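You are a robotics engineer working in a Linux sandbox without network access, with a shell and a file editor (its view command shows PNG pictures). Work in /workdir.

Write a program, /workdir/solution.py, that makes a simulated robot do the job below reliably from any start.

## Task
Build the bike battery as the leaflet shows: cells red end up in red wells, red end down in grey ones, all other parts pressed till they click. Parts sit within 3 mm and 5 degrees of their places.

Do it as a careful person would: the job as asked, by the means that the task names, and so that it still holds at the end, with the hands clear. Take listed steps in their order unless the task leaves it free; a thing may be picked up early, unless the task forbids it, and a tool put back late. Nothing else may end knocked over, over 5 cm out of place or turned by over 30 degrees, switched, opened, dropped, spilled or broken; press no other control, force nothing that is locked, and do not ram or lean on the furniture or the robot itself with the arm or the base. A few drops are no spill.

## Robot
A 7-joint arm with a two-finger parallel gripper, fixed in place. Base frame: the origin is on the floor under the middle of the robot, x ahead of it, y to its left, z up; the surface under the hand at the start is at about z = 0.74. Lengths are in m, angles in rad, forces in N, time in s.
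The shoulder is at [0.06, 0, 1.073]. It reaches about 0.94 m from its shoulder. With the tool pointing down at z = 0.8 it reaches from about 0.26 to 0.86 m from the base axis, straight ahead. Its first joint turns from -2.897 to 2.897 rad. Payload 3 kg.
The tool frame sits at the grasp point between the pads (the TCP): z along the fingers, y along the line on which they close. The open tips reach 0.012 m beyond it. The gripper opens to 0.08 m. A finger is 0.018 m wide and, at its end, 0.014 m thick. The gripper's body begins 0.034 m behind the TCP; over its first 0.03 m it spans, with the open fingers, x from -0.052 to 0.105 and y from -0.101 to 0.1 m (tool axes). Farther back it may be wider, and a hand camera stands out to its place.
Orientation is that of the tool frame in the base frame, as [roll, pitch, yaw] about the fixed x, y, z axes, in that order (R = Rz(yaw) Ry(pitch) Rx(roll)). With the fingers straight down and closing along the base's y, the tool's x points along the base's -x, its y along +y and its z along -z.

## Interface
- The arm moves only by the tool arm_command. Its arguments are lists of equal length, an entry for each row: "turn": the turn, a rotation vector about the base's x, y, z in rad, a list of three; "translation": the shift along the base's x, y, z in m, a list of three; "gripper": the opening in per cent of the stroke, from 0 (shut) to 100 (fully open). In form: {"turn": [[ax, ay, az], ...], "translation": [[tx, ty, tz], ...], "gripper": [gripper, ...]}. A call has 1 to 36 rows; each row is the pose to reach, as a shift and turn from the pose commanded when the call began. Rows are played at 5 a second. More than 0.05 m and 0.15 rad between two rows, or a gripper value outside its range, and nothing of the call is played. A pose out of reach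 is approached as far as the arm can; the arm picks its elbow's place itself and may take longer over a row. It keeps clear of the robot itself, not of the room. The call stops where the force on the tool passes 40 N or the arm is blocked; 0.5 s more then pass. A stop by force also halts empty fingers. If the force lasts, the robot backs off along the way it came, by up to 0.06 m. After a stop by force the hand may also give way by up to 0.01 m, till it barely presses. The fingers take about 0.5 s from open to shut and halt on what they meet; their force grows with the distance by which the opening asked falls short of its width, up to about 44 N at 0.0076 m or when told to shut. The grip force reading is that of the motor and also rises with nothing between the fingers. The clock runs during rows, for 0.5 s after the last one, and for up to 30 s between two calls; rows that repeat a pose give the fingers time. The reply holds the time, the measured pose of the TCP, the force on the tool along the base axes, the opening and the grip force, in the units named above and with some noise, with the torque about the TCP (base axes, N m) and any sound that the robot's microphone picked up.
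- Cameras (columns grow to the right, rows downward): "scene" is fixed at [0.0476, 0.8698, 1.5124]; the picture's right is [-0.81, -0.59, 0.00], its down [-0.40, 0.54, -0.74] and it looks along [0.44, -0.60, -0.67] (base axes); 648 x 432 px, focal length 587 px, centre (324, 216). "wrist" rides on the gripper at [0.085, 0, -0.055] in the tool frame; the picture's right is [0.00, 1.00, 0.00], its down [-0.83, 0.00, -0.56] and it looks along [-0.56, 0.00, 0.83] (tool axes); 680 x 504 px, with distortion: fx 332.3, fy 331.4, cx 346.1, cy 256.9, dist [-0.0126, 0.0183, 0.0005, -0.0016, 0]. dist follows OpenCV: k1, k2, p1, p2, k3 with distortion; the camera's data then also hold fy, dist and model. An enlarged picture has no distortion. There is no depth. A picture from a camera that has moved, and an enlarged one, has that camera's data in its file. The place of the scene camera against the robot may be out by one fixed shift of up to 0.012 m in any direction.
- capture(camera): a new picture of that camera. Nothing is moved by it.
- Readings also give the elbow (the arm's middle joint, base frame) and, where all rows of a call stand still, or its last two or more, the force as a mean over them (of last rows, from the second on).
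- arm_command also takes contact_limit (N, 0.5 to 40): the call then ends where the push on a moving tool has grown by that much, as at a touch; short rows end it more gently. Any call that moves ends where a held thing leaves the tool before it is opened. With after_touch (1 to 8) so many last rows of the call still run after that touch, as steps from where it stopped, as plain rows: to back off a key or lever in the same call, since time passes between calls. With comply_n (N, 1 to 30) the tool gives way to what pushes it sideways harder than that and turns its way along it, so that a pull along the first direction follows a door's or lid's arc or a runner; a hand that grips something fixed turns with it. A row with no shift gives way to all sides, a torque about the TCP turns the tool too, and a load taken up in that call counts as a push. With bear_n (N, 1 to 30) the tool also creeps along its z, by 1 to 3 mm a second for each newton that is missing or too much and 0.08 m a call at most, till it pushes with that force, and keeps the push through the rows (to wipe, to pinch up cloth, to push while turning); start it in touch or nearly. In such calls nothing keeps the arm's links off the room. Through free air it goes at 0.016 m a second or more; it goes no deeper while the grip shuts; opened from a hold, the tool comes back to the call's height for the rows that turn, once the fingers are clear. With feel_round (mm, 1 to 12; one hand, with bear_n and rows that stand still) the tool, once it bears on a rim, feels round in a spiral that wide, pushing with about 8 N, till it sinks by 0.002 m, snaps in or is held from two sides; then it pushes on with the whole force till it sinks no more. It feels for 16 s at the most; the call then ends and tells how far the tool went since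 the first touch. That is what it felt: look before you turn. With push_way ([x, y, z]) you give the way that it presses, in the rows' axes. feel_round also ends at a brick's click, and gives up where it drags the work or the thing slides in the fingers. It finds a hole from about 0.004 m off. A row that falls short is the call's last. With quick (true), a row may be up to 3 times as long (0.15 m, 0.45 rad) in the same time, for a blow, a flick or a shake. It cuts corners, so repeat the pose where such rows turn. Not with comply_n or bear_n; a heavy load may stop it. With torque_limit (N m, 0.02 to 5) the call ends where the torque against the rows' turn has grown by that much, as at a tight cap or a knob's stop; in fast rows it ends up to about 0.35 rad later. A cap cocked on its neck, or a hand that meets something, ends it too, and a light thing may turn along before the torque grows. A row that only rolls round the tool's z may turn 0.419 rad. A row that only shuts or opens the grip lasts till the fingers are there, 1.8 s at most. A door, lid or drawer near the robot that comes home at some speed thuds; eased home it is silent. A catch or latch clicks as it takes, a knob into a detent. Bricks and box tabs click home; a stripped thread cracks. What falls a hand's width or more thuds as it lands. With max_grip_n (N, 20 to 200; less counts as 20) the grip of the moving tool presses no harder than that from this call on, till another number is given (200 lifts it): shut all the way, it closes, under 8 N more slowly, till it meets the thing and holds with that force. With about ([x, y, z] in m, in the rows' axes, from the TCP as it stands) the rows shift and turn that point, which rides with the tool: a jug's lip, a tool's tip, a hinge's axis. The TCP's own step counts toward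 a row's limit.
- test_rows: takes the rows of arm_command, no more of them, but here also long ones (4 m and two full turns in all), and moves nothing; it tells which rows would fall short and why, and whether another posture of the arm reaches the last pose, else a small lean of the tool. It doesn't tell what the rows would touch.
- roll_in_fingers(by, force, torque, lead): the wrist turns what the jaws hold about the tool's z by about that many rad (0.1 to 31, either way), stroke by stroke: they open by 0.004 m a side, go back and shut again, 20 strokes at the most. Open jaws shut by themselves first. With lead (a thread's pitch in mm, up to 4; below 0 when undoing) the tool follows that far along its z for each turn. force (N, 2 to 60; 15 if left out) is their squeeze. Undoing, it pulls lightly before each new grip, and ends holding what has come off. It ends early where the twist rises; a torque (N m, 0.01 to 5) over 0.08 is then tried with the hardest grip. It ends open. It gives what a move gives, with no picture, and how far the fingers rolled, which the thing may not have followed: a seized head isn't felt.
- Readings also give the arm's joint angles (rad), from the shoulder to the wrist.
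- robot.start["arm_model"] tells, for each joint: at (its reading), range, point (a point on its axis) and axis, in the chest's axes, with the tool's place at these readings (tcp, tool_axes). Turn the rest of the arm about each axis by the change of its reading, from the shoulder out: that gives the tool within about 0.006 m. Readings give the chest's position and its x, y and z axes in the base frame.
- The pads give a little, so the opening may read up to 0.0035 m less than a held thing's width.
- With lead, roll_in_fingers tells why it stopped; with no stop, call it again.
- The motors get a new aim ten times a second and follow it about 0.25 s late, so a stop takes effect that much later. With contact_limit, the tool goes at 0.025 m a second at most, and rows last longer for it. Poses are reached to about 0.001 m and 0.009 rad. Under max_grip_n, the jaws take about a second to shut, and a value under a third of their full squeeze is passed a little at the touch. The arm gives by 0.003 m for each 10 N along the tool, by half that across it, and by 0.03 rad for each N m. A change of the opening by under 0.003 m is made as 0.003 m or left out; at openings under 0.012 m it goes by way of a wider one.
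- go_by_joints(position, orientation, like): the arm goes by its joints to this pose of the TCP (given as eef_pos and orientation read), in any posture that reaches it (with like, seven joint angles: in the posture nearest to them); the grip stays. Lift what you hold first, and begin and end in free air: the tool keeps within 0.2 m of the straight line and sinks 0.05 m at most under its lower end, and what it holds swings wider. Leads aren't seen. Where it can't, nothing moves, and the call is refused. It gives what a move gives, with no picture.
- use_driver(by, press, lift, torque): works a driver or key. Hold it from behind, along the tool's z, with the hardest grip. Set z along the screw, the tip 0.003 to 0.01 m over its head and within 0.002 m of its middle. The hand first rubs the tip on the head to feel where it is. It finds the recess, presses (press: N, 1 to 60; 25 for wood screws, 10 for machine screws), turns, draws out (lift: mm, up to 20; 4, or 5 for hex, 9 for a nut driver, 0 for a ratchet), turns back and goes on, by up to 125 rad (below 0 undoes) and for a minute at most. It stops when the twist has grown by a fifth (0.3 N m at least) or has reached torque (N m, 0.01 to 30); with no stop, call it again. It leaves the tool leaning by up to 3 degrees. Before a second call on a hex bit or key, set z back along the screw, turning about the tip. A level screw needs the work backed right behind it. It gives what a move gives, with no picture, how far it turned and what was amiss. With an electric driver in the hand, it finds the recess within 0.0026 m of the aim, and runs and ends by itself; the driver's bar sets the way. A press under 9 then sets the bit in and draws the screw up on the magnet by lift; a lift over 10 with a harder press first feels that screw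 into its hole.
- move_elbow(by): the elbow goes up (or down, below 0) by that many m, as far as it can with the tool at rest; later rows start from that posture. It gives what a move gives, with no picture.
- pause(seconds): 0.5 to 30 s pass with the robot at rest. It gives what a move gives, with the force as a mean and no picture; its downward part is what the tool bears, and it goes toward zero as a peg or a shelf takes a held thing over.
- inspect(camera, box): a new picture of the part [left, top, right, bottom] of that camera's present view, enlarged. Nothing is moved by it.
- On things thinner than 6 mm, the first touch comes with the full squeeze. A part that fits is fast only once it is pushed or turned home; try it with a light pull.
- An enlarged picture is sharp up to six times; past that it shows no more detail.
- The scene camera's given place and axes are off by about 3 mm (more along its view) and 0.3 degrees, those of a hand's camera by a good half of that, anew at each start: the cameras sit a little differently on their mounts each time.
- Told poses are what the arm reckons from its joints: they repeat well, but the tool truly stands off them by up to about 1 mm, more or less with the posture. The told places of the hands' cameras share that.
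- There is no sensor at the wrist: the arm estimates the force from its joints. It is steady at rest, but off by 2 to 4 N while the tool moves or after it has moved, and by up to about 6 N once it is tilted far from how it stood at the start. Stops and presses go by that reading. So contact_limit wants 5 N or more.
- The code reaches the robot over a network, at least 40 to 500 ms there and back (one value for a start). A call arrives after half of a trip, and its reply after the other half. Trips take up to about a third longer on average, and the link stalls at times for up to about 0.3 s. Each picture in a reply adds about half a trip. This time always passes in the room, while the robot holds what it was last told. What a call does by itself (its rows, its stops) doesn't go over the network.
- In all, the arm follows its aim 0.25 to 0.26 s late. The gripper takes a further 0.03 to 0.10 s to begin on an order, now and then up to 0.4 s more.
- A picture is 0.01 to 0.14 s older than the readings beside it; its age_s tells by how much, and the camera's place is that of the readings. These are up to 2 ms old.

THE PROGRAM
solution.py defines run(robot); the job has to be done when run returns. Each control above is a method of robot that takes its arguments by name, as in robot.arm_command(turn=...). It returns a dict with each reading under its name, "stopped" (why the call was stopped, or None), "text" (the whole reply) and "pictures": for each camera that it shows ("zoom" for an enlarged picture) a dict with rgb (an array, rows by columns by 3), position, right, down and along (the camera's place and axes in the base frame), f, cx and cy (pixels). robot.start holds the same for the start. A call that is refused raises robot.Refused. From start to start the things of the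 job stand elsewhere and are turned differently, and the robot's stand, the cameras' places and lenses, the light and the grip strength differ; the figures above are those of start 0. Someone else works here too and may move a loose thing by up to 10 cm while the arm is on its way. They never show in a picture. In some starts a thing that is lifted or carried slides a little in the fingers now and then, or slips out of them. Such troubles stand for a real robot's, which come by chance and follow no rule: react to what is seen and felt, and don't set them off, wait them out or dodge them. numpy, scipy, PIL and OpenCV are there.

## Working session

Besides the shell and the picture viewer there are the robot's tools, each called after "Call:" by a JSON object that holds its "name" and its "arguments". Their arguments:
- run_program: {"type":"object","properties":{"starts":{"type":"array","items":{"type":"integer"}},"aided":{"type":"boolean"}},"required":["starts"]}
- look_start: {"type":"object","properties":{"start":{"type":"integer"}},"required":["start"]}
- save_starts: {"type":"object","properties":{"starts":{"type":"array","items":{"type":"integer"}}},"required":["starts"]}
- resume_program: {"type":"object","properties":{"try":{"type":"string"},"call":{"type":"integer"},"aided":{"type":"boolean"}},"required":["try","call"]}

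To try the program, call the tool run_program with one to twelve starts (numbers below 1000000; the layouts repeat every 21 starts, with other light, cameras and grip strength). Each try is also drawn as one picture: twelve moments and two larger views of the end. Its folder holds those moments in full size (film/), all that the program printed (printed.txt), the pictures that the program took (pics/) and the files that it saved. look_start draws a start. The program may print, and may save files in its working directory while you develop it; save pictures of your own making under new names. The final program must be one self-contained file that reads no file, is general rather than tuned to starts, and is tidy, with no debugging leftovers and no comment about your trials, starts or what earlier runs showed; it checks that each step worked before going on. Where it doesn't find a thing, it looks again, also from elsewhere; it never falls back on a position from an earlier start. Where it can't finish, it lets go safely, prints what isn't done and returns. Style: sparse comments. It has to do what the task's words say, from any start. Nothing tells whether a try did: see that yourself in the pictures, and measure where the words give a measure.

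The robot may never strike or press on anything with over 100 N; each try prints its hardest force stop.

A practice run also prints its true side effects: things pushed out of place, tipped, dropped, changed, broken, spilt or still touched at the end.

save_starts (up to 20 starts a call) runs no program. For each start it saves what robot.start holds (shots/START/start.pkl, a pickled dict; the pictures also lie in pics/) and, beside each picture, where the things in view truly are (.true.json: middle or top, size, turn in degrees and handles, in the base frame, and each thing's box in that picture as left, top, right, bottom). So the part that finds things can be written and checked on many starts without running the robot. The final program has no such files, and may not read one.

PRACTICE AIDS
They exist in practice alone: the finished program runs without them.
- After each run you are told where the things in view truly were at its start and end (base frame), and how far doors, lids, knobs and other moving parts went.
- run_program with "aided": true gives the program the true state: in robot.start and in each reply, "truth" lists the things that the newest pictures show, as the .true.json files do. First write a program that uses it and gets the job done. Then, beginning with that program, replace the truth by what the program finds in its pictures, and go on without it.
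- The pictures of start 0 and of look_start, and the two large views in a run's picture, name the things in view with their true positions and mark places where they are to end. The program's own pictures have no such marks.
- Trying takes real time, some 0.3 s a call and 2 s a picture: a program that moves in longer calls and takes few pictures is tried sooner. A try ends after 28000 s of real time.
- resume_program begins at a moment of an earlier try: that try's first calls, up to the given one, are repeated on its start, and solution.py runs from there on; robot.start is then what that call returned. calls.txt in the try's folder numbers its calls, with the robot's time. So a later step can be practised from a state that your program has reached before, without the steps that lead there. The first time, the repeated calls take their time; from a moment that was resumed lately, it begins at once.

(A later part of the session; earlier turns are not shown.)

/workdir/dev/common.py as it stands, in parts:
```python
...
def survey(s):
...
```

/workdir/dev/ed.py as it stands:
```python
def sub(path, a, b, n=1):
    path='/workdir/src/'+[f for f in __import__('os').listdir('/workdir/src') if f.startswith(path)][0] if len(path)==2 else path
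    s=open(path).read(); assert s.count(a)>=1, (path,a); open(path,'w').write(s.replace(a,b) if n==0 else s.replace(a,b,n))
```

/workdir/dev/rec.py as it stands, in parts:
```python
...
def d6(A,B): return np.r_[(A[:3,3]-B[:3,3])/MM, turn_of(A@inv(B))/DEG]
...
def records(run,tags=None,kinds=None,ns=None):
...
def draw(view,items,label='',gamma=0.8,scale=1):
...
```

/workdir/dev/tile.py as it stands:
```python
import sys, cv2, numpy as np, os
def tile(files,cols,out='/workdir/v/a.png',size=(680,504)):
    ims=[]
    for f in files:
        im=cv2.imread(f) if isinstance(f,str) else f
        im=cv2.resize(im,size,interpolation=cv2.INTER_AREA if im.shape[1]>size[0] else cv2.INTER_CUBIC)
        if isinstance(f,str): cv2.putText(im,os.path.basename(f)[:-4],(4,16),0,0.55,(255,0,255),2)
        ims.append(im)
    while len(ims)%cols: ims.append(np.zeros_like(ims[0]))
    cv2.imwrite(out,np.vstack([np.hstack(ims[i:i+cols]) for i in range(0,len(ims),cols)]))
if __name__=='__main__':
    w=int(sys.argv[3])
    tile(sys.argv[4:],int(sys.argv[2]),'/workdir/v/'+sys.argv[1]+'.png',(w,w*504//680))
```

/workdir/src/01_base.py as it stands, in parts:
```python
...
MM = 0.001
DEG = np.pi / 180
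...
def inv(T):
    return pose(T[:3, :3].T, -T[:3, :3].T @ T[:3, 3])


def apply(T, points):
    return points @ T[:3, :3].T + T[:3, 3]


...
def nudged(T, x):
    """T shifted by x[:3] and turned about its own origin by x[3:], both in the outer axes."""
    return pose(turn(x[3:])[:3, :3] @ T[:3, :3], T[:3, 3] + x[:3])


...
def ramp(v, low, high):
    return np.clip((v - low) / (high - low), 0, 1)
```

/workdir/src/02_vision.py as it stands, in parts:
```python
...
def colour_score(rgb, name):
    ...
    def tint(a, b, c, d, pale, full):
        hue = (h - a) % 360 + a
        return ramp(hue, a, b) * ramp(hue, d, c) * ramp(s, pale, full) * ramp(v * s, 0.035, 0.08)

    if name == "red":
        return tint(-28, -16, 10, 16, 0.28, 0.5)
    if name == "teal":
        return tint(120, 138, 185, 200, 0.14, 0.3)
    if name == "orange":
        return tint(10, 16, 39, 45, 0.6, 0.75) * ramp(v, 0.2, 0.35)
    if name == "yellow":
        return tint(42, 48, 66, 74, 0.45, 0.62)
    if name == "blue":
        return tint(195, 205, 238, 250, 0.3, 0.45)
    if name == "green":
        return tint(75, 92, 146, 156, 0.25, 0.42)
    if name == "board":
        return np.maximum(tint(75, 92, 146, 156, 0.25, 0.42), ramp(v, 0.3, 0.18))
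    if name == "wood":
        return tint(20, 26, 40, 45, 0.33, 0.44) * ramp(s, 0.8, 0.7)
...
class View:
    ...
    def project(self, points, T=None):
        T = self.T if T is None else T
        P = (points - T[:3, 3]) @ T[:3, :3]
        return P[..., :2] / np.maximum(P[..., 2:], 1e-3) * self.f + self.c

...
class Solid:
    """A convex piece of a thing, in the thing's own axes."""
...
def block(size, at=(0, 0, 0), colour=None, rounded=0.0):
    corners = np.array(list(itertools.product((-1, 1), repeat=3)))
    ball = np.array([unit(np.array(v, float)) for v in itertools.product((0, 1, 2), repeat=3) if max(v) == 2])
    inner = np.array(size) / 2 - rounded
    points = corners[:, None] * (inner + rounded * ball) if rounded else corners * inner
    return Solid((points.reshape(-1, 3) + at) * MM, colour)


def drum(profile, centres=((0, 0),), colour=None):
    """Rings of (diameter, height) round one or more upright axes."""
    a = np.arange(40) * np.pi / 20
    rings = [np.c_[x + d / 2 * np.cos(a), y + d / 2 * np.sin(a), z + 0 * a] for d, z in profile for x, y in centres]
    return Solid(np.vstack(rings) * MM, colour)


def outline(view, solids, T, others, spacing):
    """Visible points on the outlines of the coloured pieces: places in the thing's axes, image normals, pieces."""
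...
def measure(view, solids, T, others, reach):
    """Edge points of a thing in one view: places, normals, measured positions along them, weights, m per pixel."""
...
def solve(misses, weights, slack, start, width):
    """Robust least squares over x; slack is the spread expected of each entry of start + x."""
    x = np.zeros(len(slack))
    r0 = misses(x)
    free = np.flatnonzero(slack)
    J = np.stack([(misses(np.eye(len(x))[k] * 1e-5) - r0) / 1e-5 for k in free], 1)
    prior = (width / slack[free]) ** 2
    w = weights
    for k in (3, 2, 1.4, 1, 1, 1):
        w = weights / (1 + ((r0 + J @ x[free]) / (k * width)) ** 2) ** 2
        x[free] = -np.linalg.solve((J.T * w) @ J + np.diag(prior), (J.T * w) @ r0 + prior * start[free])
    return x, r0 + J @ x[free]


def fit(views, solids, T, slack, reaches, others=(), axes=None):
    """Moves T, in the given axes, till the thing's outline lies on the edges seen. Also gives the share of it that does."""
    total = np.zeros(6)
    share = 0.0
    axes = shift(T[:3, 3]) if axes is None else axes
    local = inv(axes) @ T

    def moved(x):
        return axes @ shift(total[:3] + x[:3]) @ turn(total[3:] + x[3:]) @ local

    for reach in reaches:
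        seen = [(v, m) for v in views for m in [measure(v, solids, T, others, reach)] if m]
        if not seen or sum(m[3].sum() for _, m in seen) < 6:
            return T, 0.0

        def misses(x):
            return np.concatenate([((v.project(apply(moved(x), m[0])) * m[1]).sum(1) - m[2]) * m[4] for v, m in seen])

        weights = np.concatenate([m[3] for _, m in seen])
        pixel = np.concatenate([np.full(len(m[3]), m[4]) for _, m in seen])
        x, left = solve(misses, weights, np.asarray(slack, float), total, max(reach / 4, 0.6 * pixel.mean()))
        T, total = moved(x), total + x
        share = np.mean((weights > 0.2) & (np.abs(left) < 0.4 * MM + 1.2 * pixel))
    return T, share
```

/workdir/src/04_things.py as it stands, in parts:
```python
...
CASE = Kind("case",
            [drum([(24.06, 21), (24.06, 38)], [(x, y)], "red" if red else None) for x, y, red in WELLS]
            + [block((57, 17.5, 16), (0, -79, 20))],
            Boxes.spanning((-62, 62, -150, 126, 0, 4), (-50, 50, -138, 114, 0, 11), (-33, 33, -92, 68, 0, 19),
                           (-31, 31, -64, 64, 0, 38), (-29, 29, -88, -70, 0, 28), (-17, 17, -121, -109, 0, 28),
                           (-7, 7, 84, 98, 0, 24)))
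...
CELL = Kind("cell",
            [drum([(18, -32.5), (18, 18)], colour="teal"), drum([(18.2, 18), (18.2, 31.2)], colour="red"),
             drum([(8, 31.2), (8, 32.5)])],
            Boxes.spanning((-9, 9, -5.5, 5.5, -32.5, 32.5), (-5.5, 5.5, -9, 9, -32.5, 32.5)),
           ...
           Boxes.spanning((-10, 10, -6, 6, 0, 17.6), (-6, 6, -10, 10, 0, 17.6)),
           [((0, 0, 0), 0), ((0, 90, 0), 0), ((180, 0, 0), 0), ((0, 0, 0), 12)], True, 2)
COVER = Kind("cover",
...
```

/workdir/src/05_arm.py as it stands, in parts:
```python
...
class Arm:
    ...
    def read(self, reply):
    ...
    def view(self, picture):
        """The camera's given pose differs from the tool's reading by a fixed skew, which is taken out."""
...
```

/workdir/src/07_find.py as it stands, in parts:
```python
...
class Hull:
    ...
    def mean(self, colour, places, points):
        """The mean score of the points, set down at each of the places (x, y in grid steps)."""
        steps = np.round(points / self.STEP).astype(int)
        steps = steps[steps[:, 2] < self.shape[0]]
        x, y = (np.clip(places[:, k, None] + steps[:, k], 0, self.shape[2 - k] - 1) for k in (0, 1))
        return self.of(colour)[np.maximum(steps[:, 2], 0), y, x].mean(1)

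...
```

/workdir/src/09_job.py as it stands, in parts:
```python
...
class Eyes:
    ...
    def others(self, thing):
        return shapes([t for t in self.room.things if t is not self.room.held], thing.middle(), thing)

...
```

View /workdir/v/a.png

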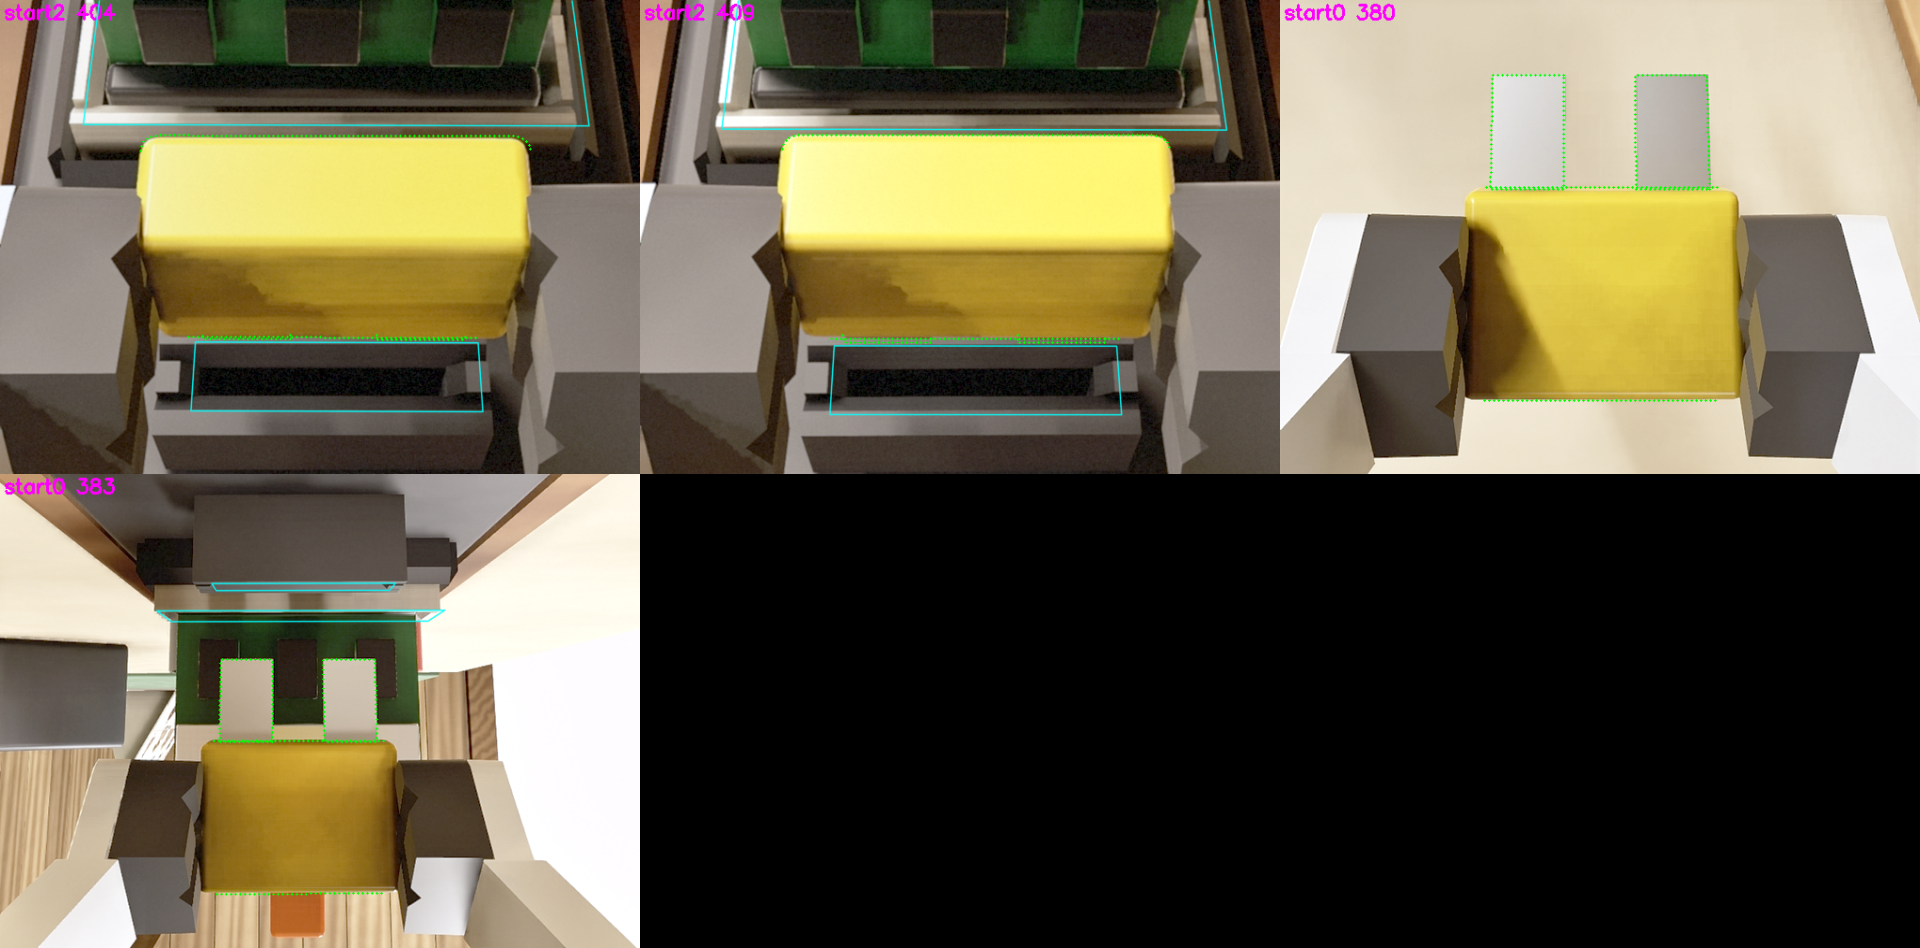

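```bash
cd /workdir; cat > /tmp/a.py <<'EOF'
exec(open('/workdir/dev/rec.py').read())
from scipy.optimize import least_squares
def model(p):
    td,tc,tz,rd,rc,rz,band,d1,z1,d2,z2=p
    return [drum([(td-2*tc,-tz),(td,-tz+tc),(td,band)],colour='teal'),drum([(rd,band),(rd,rz-rc),(rd-2*rc,rz)],colour='red'),
            drum([(d1,-tz+.3),(d1,-z1)],colour='any'),drum([(d2,rz-.3),(d2,z2)],colour='any')]
p=np.array([18,1.0,32.3,18.2,1.2,31.5,18,14.5,32.5,8,32.5])
R=[o for run in('013_start0','013_start2') for o in records(run,('hand','close'),('cell',))]
R=[o for k,o in enumerate(R) if k%3!=2]
for o in R: o.T0=o.T=o.view.hand@o.eyes.gripped if o.tag=='hand' else o.thing.T; o.oth=o.eyes.others(o.thing) if o.tag=='close' else ()
for it in range(4):
    S=model(p); A=[];b=[];W=[];D=[]
    dS=[model(p+0.05*np.eye(len(p))[k]) for k in range(len(p))]
    H=np.eye(len(p))*3.; g=np.zeros(len(p)); sh=[]
    for o in R:
        o.T,s=fit([o.view],S,o.T0,(.0003,.0003,.0002,.002,.002,0),np.array([2,1.2,.8,.6])*MM,o.oth); sh.append(s)
        m=measure(o.view,S,o.T,o.oth,0.7*MM); pts,n,pos,w,sc=m
        _,_,piece=outline(o.view,S,o.T,o.oth,max(2.5,0.5*MM/sc))
        def sup(S,T): 
            out=np.zeros(len(pts))
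            for k,so in enumerate(S):
                if (piece==k).any(): out[piece==k]=(n[piece==k]@o.view.project(apply(T,so.points)).T).max(1)
            return out*sc/MM
        r=sup(S,o.T)-pos*sc/MM
        J=np.stack([(sup(d,o.T)-sup(S,o.T))/0.05 for d in dS],1)
        Jp=np.stack([(sup(S,nudged(o.T,np.eye(6)[k]*(MM if k<3 else DEG)*.05))-sup(S,o.T))/.05 for k in range(5)],1)
        w=w/(1+(r/0.25)**2)**2; w*=20/w.sum()
        P=np.eye(5)*(0.15/0.4)**2; x0=d6(o.T,o.T0)[:5]
        Hp=(Jp.T*w)@Jp+P; C=(J.T*w)@Jp
        H+=(J.T*w)@J-C@np.linalg.solve(Hp,C.T); g+=(J.T*w)@r-C@np.linalg.solve(Hp,(Jp.T*w)@r+P@x0)
    p=p-np.linalg.solve(H,g); print(p,np.mean(sh))
S=model(p)
for o in R[1::2]:
    T,s=fit([o.view],S,o.T0,(0.002, 0.0004, 0.002, 0.01, 0.05, 0.01),np.array([5, 4, 3, 2, 1.2, 0.8])*MM,(),o.view.hand)
    print(o.run,o.n,round(o.T0[2,2]),d6(inv(o.view.hand)@T,o.eyes.gripped),round(s,2))
tile([draw(o.view,[(S,o.T,(0,255,255))],str(o.n)) for o in (R[0],R[1],R[14],R[15])],2,size=(680,504))
EOF
python /tmp/a.py
```

```text
[18.06  0.98 32.41 18.27  1.21 31.76 18.1  14.35 32.62  7.93 32.46] 0.7760597565748651
[18.1   1.06 32.56 18.29  1.25 31.9  18.18 14.29 32.68  7.91 32.42] 0.7864670220916232
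[18.13  1.14 32.65 18.29  1.28 31.95 18.22 14.27 32.72  7.9  32.43] 0.7873501411090754
[18.15  1.2  32.73 18.3   1.3  31.98 18.24 14.27 32.74  7.9  32.44] 0.7854961841552421
013_start0 46 1 [ 0.2   0.19  0.24  0.08  0.14 -0.02] 0.81
013_start0 64 1 [-0.05  0.3  -0.   -0.06  0.22 -0.02] 0.98
013_start0 82 1 [-0.07  0.16 -0.01  0.15  0.32  0.04] 0.95
013_start0 101 1 [0.34 0.1  0.02 0.33 0.12 0.03] 0.73
013_start0 123 1 [-0.52  0.28  0.82 -0.07  2.11 -0.03] 0.75
013_start0 141 -1 [-0.85  0.36 -0.38 -0.27 -0.16 -0.01] 0.68
013_start0 160 -1 [-1.23  0.16  0.45  0.    0.48  0.03] 0.7
013_start0 179 -1 [-0.37  0.21 -0.38 -0.21 -0.17 -0.02] 0.67
013_start0 198 -1 [ 0.73  0.36 -1.27 -0.05 -1.97  0.03] 0.78
013_start0 217 -1 [ 0.59 -0.04 -1.34  0.06 -1.95 -0.02] 0.7
013_start2 50 1 [-0.11 -0.02  0.03 -0.12  0.11 -0.06] 0.99
013_start2 69 1 [-0.25 -0.05  0.09  0.09  0.14 -0.07] 0.92
013_start2 87 1 [-0.31  0.07 -0.08 -0.21  0.14 -0.04] 0.98
013_start2 104 1 [ 0.11  0.1  -0.49 -0.15  0.1  -0.  ] 0.76
013_start2 121 1 [ 0.49 -0.08 -0.18  0.2   0.07 -0.04] 0.8
013_start2 167 -1 [ -2.79   0.09  46.18   1.1   -1.41 -60.18] 0.75
013_start2 184 -1 [ -3.21  -0.69  47.69  -2.25  -2.17 119.97] 0.57
013_start2 203 -1 [ 0.52  0.56 46.67 -0.63 -1.98 30.18] 0.67
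013_start2 222 -1 [-2.24  0.09 47.13 -0.8  -2.41 45.74] 0.73
013_start2 240 -1 [ -4.72  -1.17  47.79  -2.43  -1.63 104.71] 0.58
```

View /workdir/v/a.png

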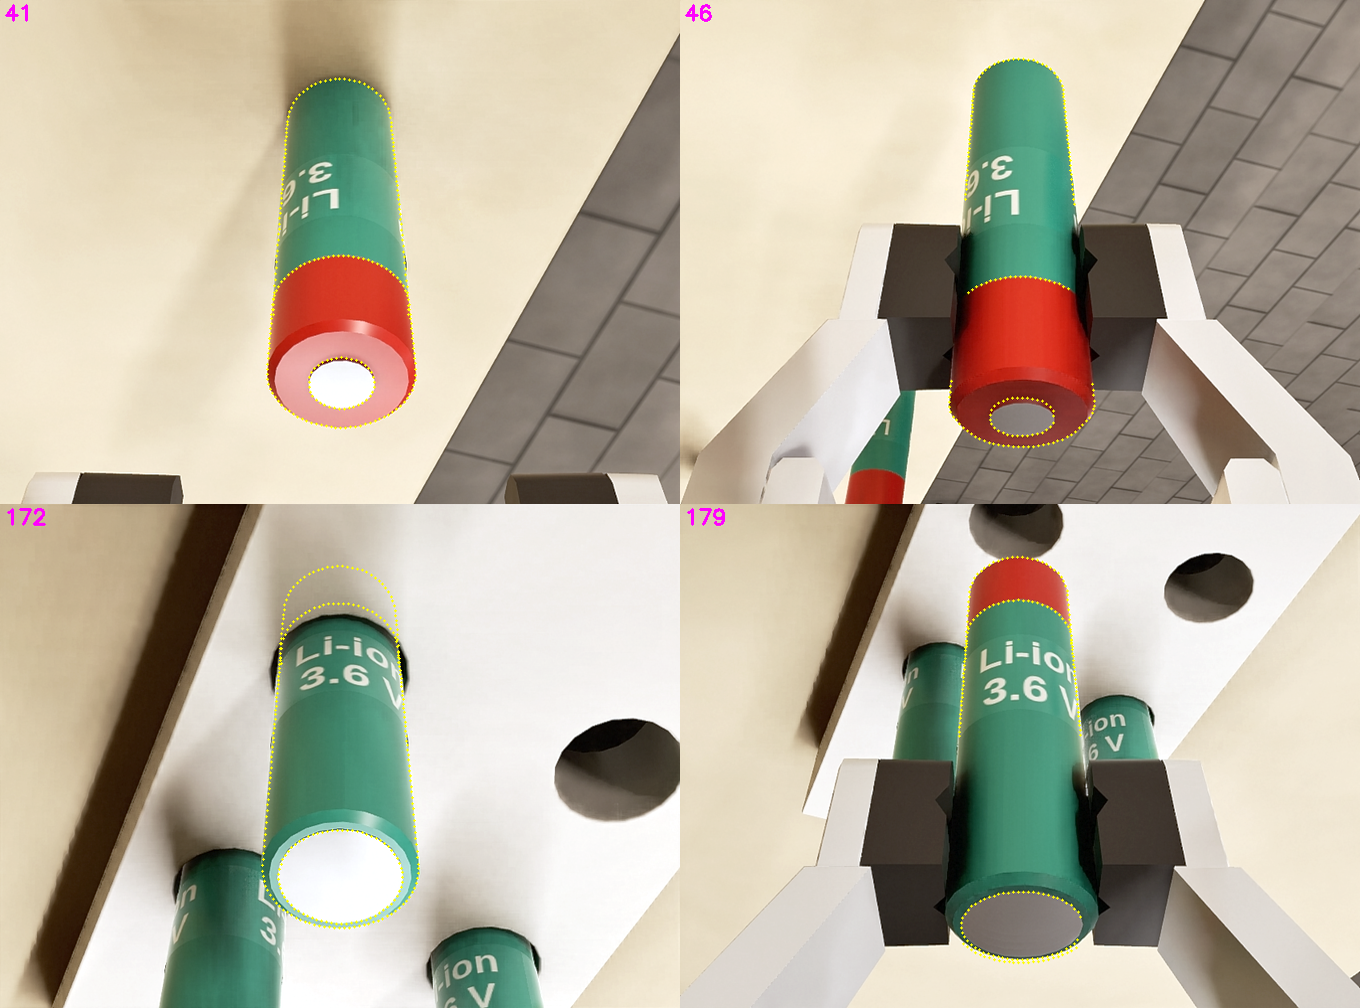

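```bash
cd /workdir; cat > /tmp/e.py <<'EOF'
exec(open('/workdir/dev/ed.py').read())
sub('04','''            [drum([(18, -32.5), (18, 18)], colour="teal"), drum([(18.2, 18), (18.2, 31.2)], colour="red"),
             drum([(8, 31.2), (8, 32.5)])],''','''            [drum([(15.8, -32.4), (18.1, -31.3), (18.1, 18.2)], colour="teal"),
             drum([(18.3, 18.2), (18.3, 30.7), (15.8, 31.9)], colour="red"),
             drum([(14.3, -32.5), (14.3, -32.2)], colour="any"), drum([(7.9, 31.7), (7.9, 32.5)], colour="any")],''')
sub('02','''        return tint(42, 48, 66, 74, 0.45, 0.62)''','''        return np.maximum(tint(42, 48, 66, 74, 0.35, 0.55), tint(34, 39, 66, 74, 0.75, 0.88) * ramp(v, 0.85, 0.7))''')
sub('02','''        weights = np.concatenate([m[3] for _, m in seen])
        pixel''','''        weights = np.concatenate([m[3] for _, m in seen])
        pixel''')
sub('02','''    w = weights
    for k in (3, 2, 1.4, 1, 1, 1):
        w = weights / (1''','''    for k in (3, 2, 1.4, 1, 1, 1):
        w = weights / (1''')
sub('02','''solve(misses, weights, np.asarray(slack, float), total, max(reach / 4, 0.6 * pixel.mean()))''','''solve(misses, weights * min(1, 25 * len(seen) / weights.sum()), np.asarray(slack, float), total,
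                        max(reach / 4, 0.6 * pixel.mean()))''')
sub('04','''[((0, 0, 0), 0), ((0, 90, 0), 0), ((180, 0, 0), 0), ((0, 0, 0), 12)], True, 2)''','''[((0, 0, 0), 0), ((0, 90, 0), 0), ((0, 0, 0), 12)], True, 2)''')
EOF
python /tmp/e.py
cat > /tmp/a.py <<'EOF'
exec(open('/workdir/dev/common.py').read())
B,C,V=survey(5)
print([v.tag for v in V])
def rectl(im,v,T,hx,y0,y1,z,col):
    p=v.project(apply(T,np.array([[-hx,y0,z],[hx,y0,z],[hx,y1,z],[-hx,y1,z]])*MM))
    cv2.polylines(im,[np.int32(p*16)],True,col,1,cv2.LINE_AA,4)
ims=[]
for v in V[1:7]:
    im=(255*v.rgb[...,::-1]**0.6).astype(np.uint8).copy()
    ims.append(im)
tile(ims,3,size=(660,490))
EOF
python /tmp/a.py
```

```text
['first', 'cal', 'cal', 'cal', 'cal', 'cal', 'cal', 'cal', 'cal', 'survey', 'survey', 'survey', 'survey', 'survey', 'survey', 'survey', 'survey']
```

View /workdir/v/a.png

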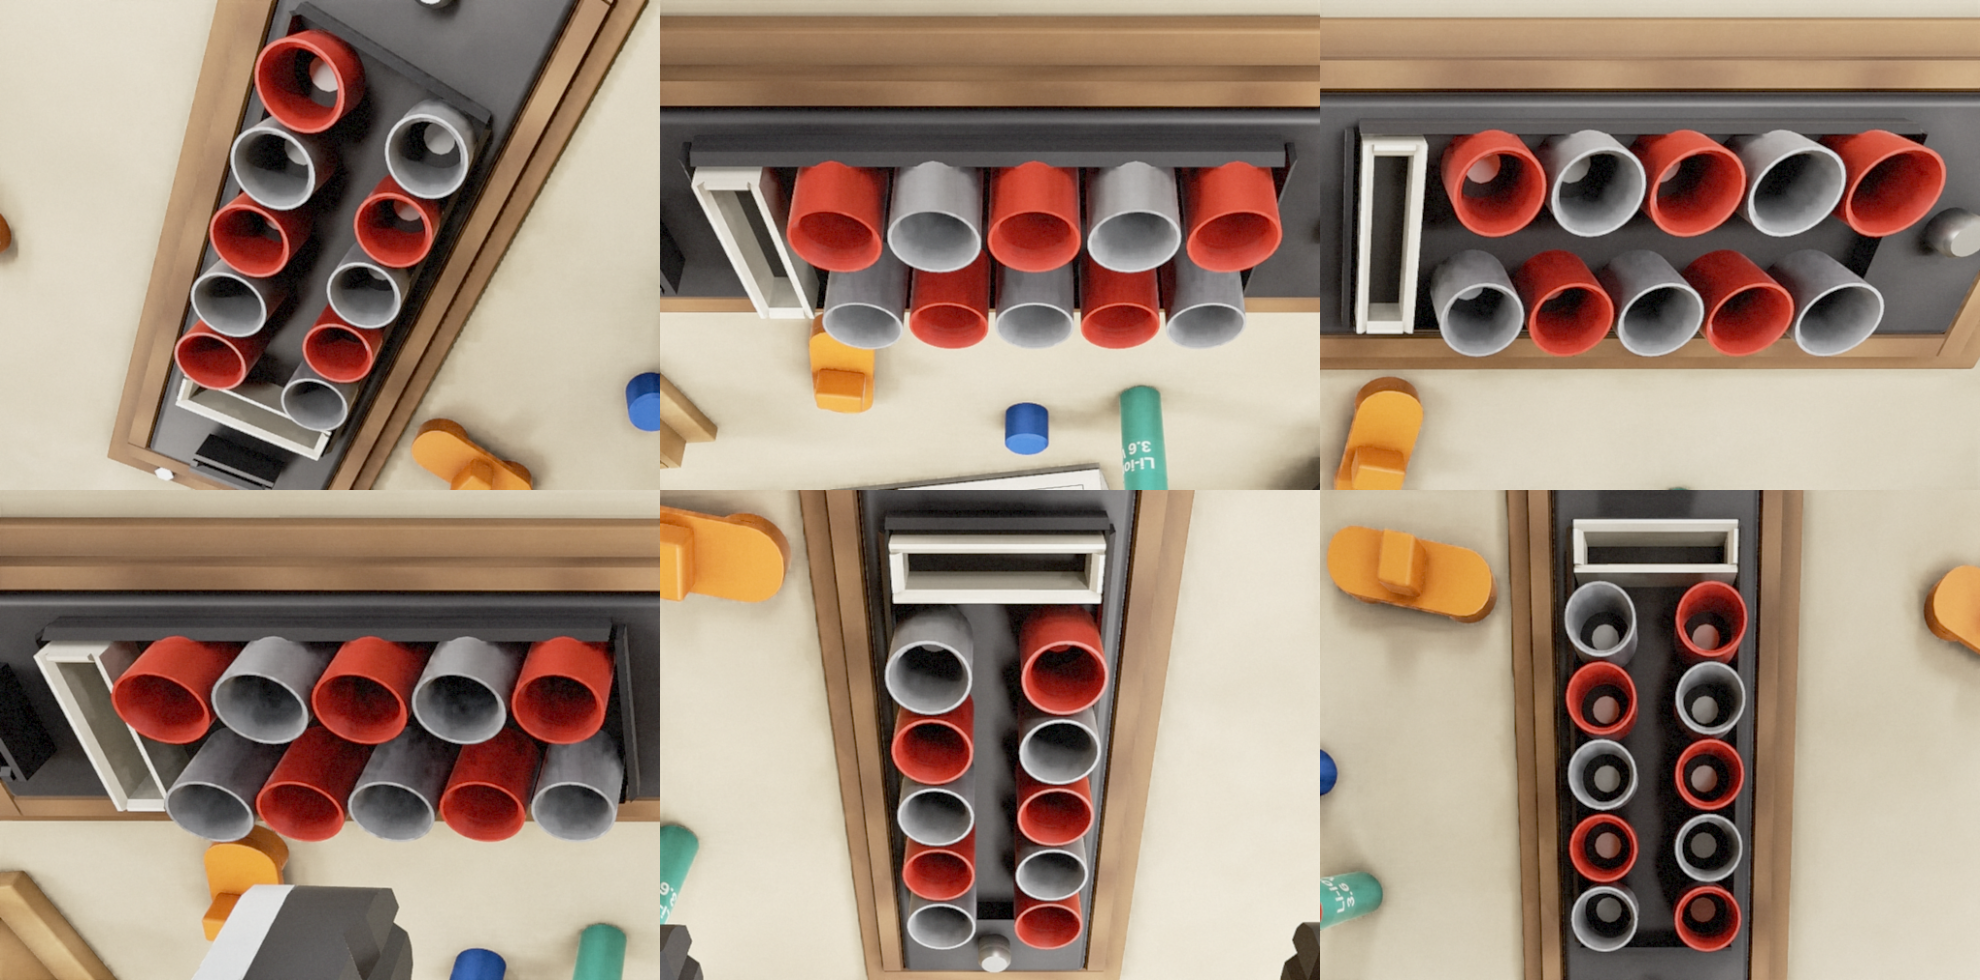

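```bash
cd /workdir; export OMP_NUM_THREADS=1; cat > /tmp/a.py <<'EOF'
exec(open('/workdir/dev/common.py').read())
def span(x0,x1,y0,y1,z0,z1,c): return block((x1-x0,y1-y0,z1-z0),((x0+x1)/2,(y0+y1)/2,(z0+z1)/2),c)
def model(p):
    return [span(*p[:4],0,p[4],'any'),span(*p[5:9],12,p[9],'white'),span(-50,50,-138,114,0,11,None)]+[Solid(s.points) for s in CASE.solids[:10]]+[span(-17,17,-121,-109,12,28,None)]
for s in (0,3,5,8,11,14,17):
    B,C,V=survey(s); V=V[1:9]+V[10:12]+V[14:16]
    p=np.array([-62,62,-150,126,4,-28.5,28.5,-87.75,-70.25,28.])
    for reach in (2,1.5,1,1):
        S=model(p); dS=[model(p+0.05*np.eye(len(p))[k])[:2] for k in range(len(p))]
        H=np.eye(len(p))*.5; g=np.zeros(len(p)); sh=[]
        for v in V:
            m=measure(v,S,B,(),reach*MM)
            if m is None: continue
            pts,n,pos,w,sc=m
            _,_,piece=outline(v,S,B,(),max(2.5,0.5*MM/sc))
            def sup(S):
                out=np.zeros(len(pts))
                for k,so in enumerate(S[:2]):
                    if (piece==k).any(): out[piece==k]=(n[piece==k]@v.project(apply(B,so.points)).T).max(1)
                return out*sc/MM
            r=sup(S)-pos*sc/MM; J=np.stack([(sup(d)-sup(S))/0.05 for d in dS],1)
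            w=w/(1+(r/(reach/2.5))**2)**2*min(1,(0.3*MM/sc)**2); H+=(J.T*w)@J; g+=(J.T*w)@r; sh.append(np.mean((abs(r)<0.5)&(m[3]>.2)))
        p=p-np.linalg.solve(H,g)
    print(s,p,np.mean(sh).round(2))
EOF
python /tmp/a.py
```

```text
0 [ -62.22   61.94 -149.97  127.69    3.14  -28.48   28.54  -87.48  -70.41   28.26] 0.38
3 [ -62.3    61.84 -150.04  127.48    3.44  -28.53   28.54  -87.41  -70.36   28.27] 0.39
5 [ -61.66   61.63 -150.12  127.09    3.87  -28.52   28.73  -87.54  -70.38   28.16] 0.37
8 [ -61.75   61.85 -149.86  126.54    4.1   -28.51   28.84  -87.46  -70.4    28.24] 0.33
11 [ -62.39   61.78 -150.61  127.62    3.26  -28.53   28.81  -87.65  -70.3    28.04] 0.4
14 [ -62.21   61.86 -150.58  127.44    3.37  -28.47   28.59  -87.45  -70.36   28.27] 0.35
17 [ -61.63   61.75 -149.72  126.58    4.12  -28.53   28.72  -87.56  -70.49   28.2 ] 0.43
```

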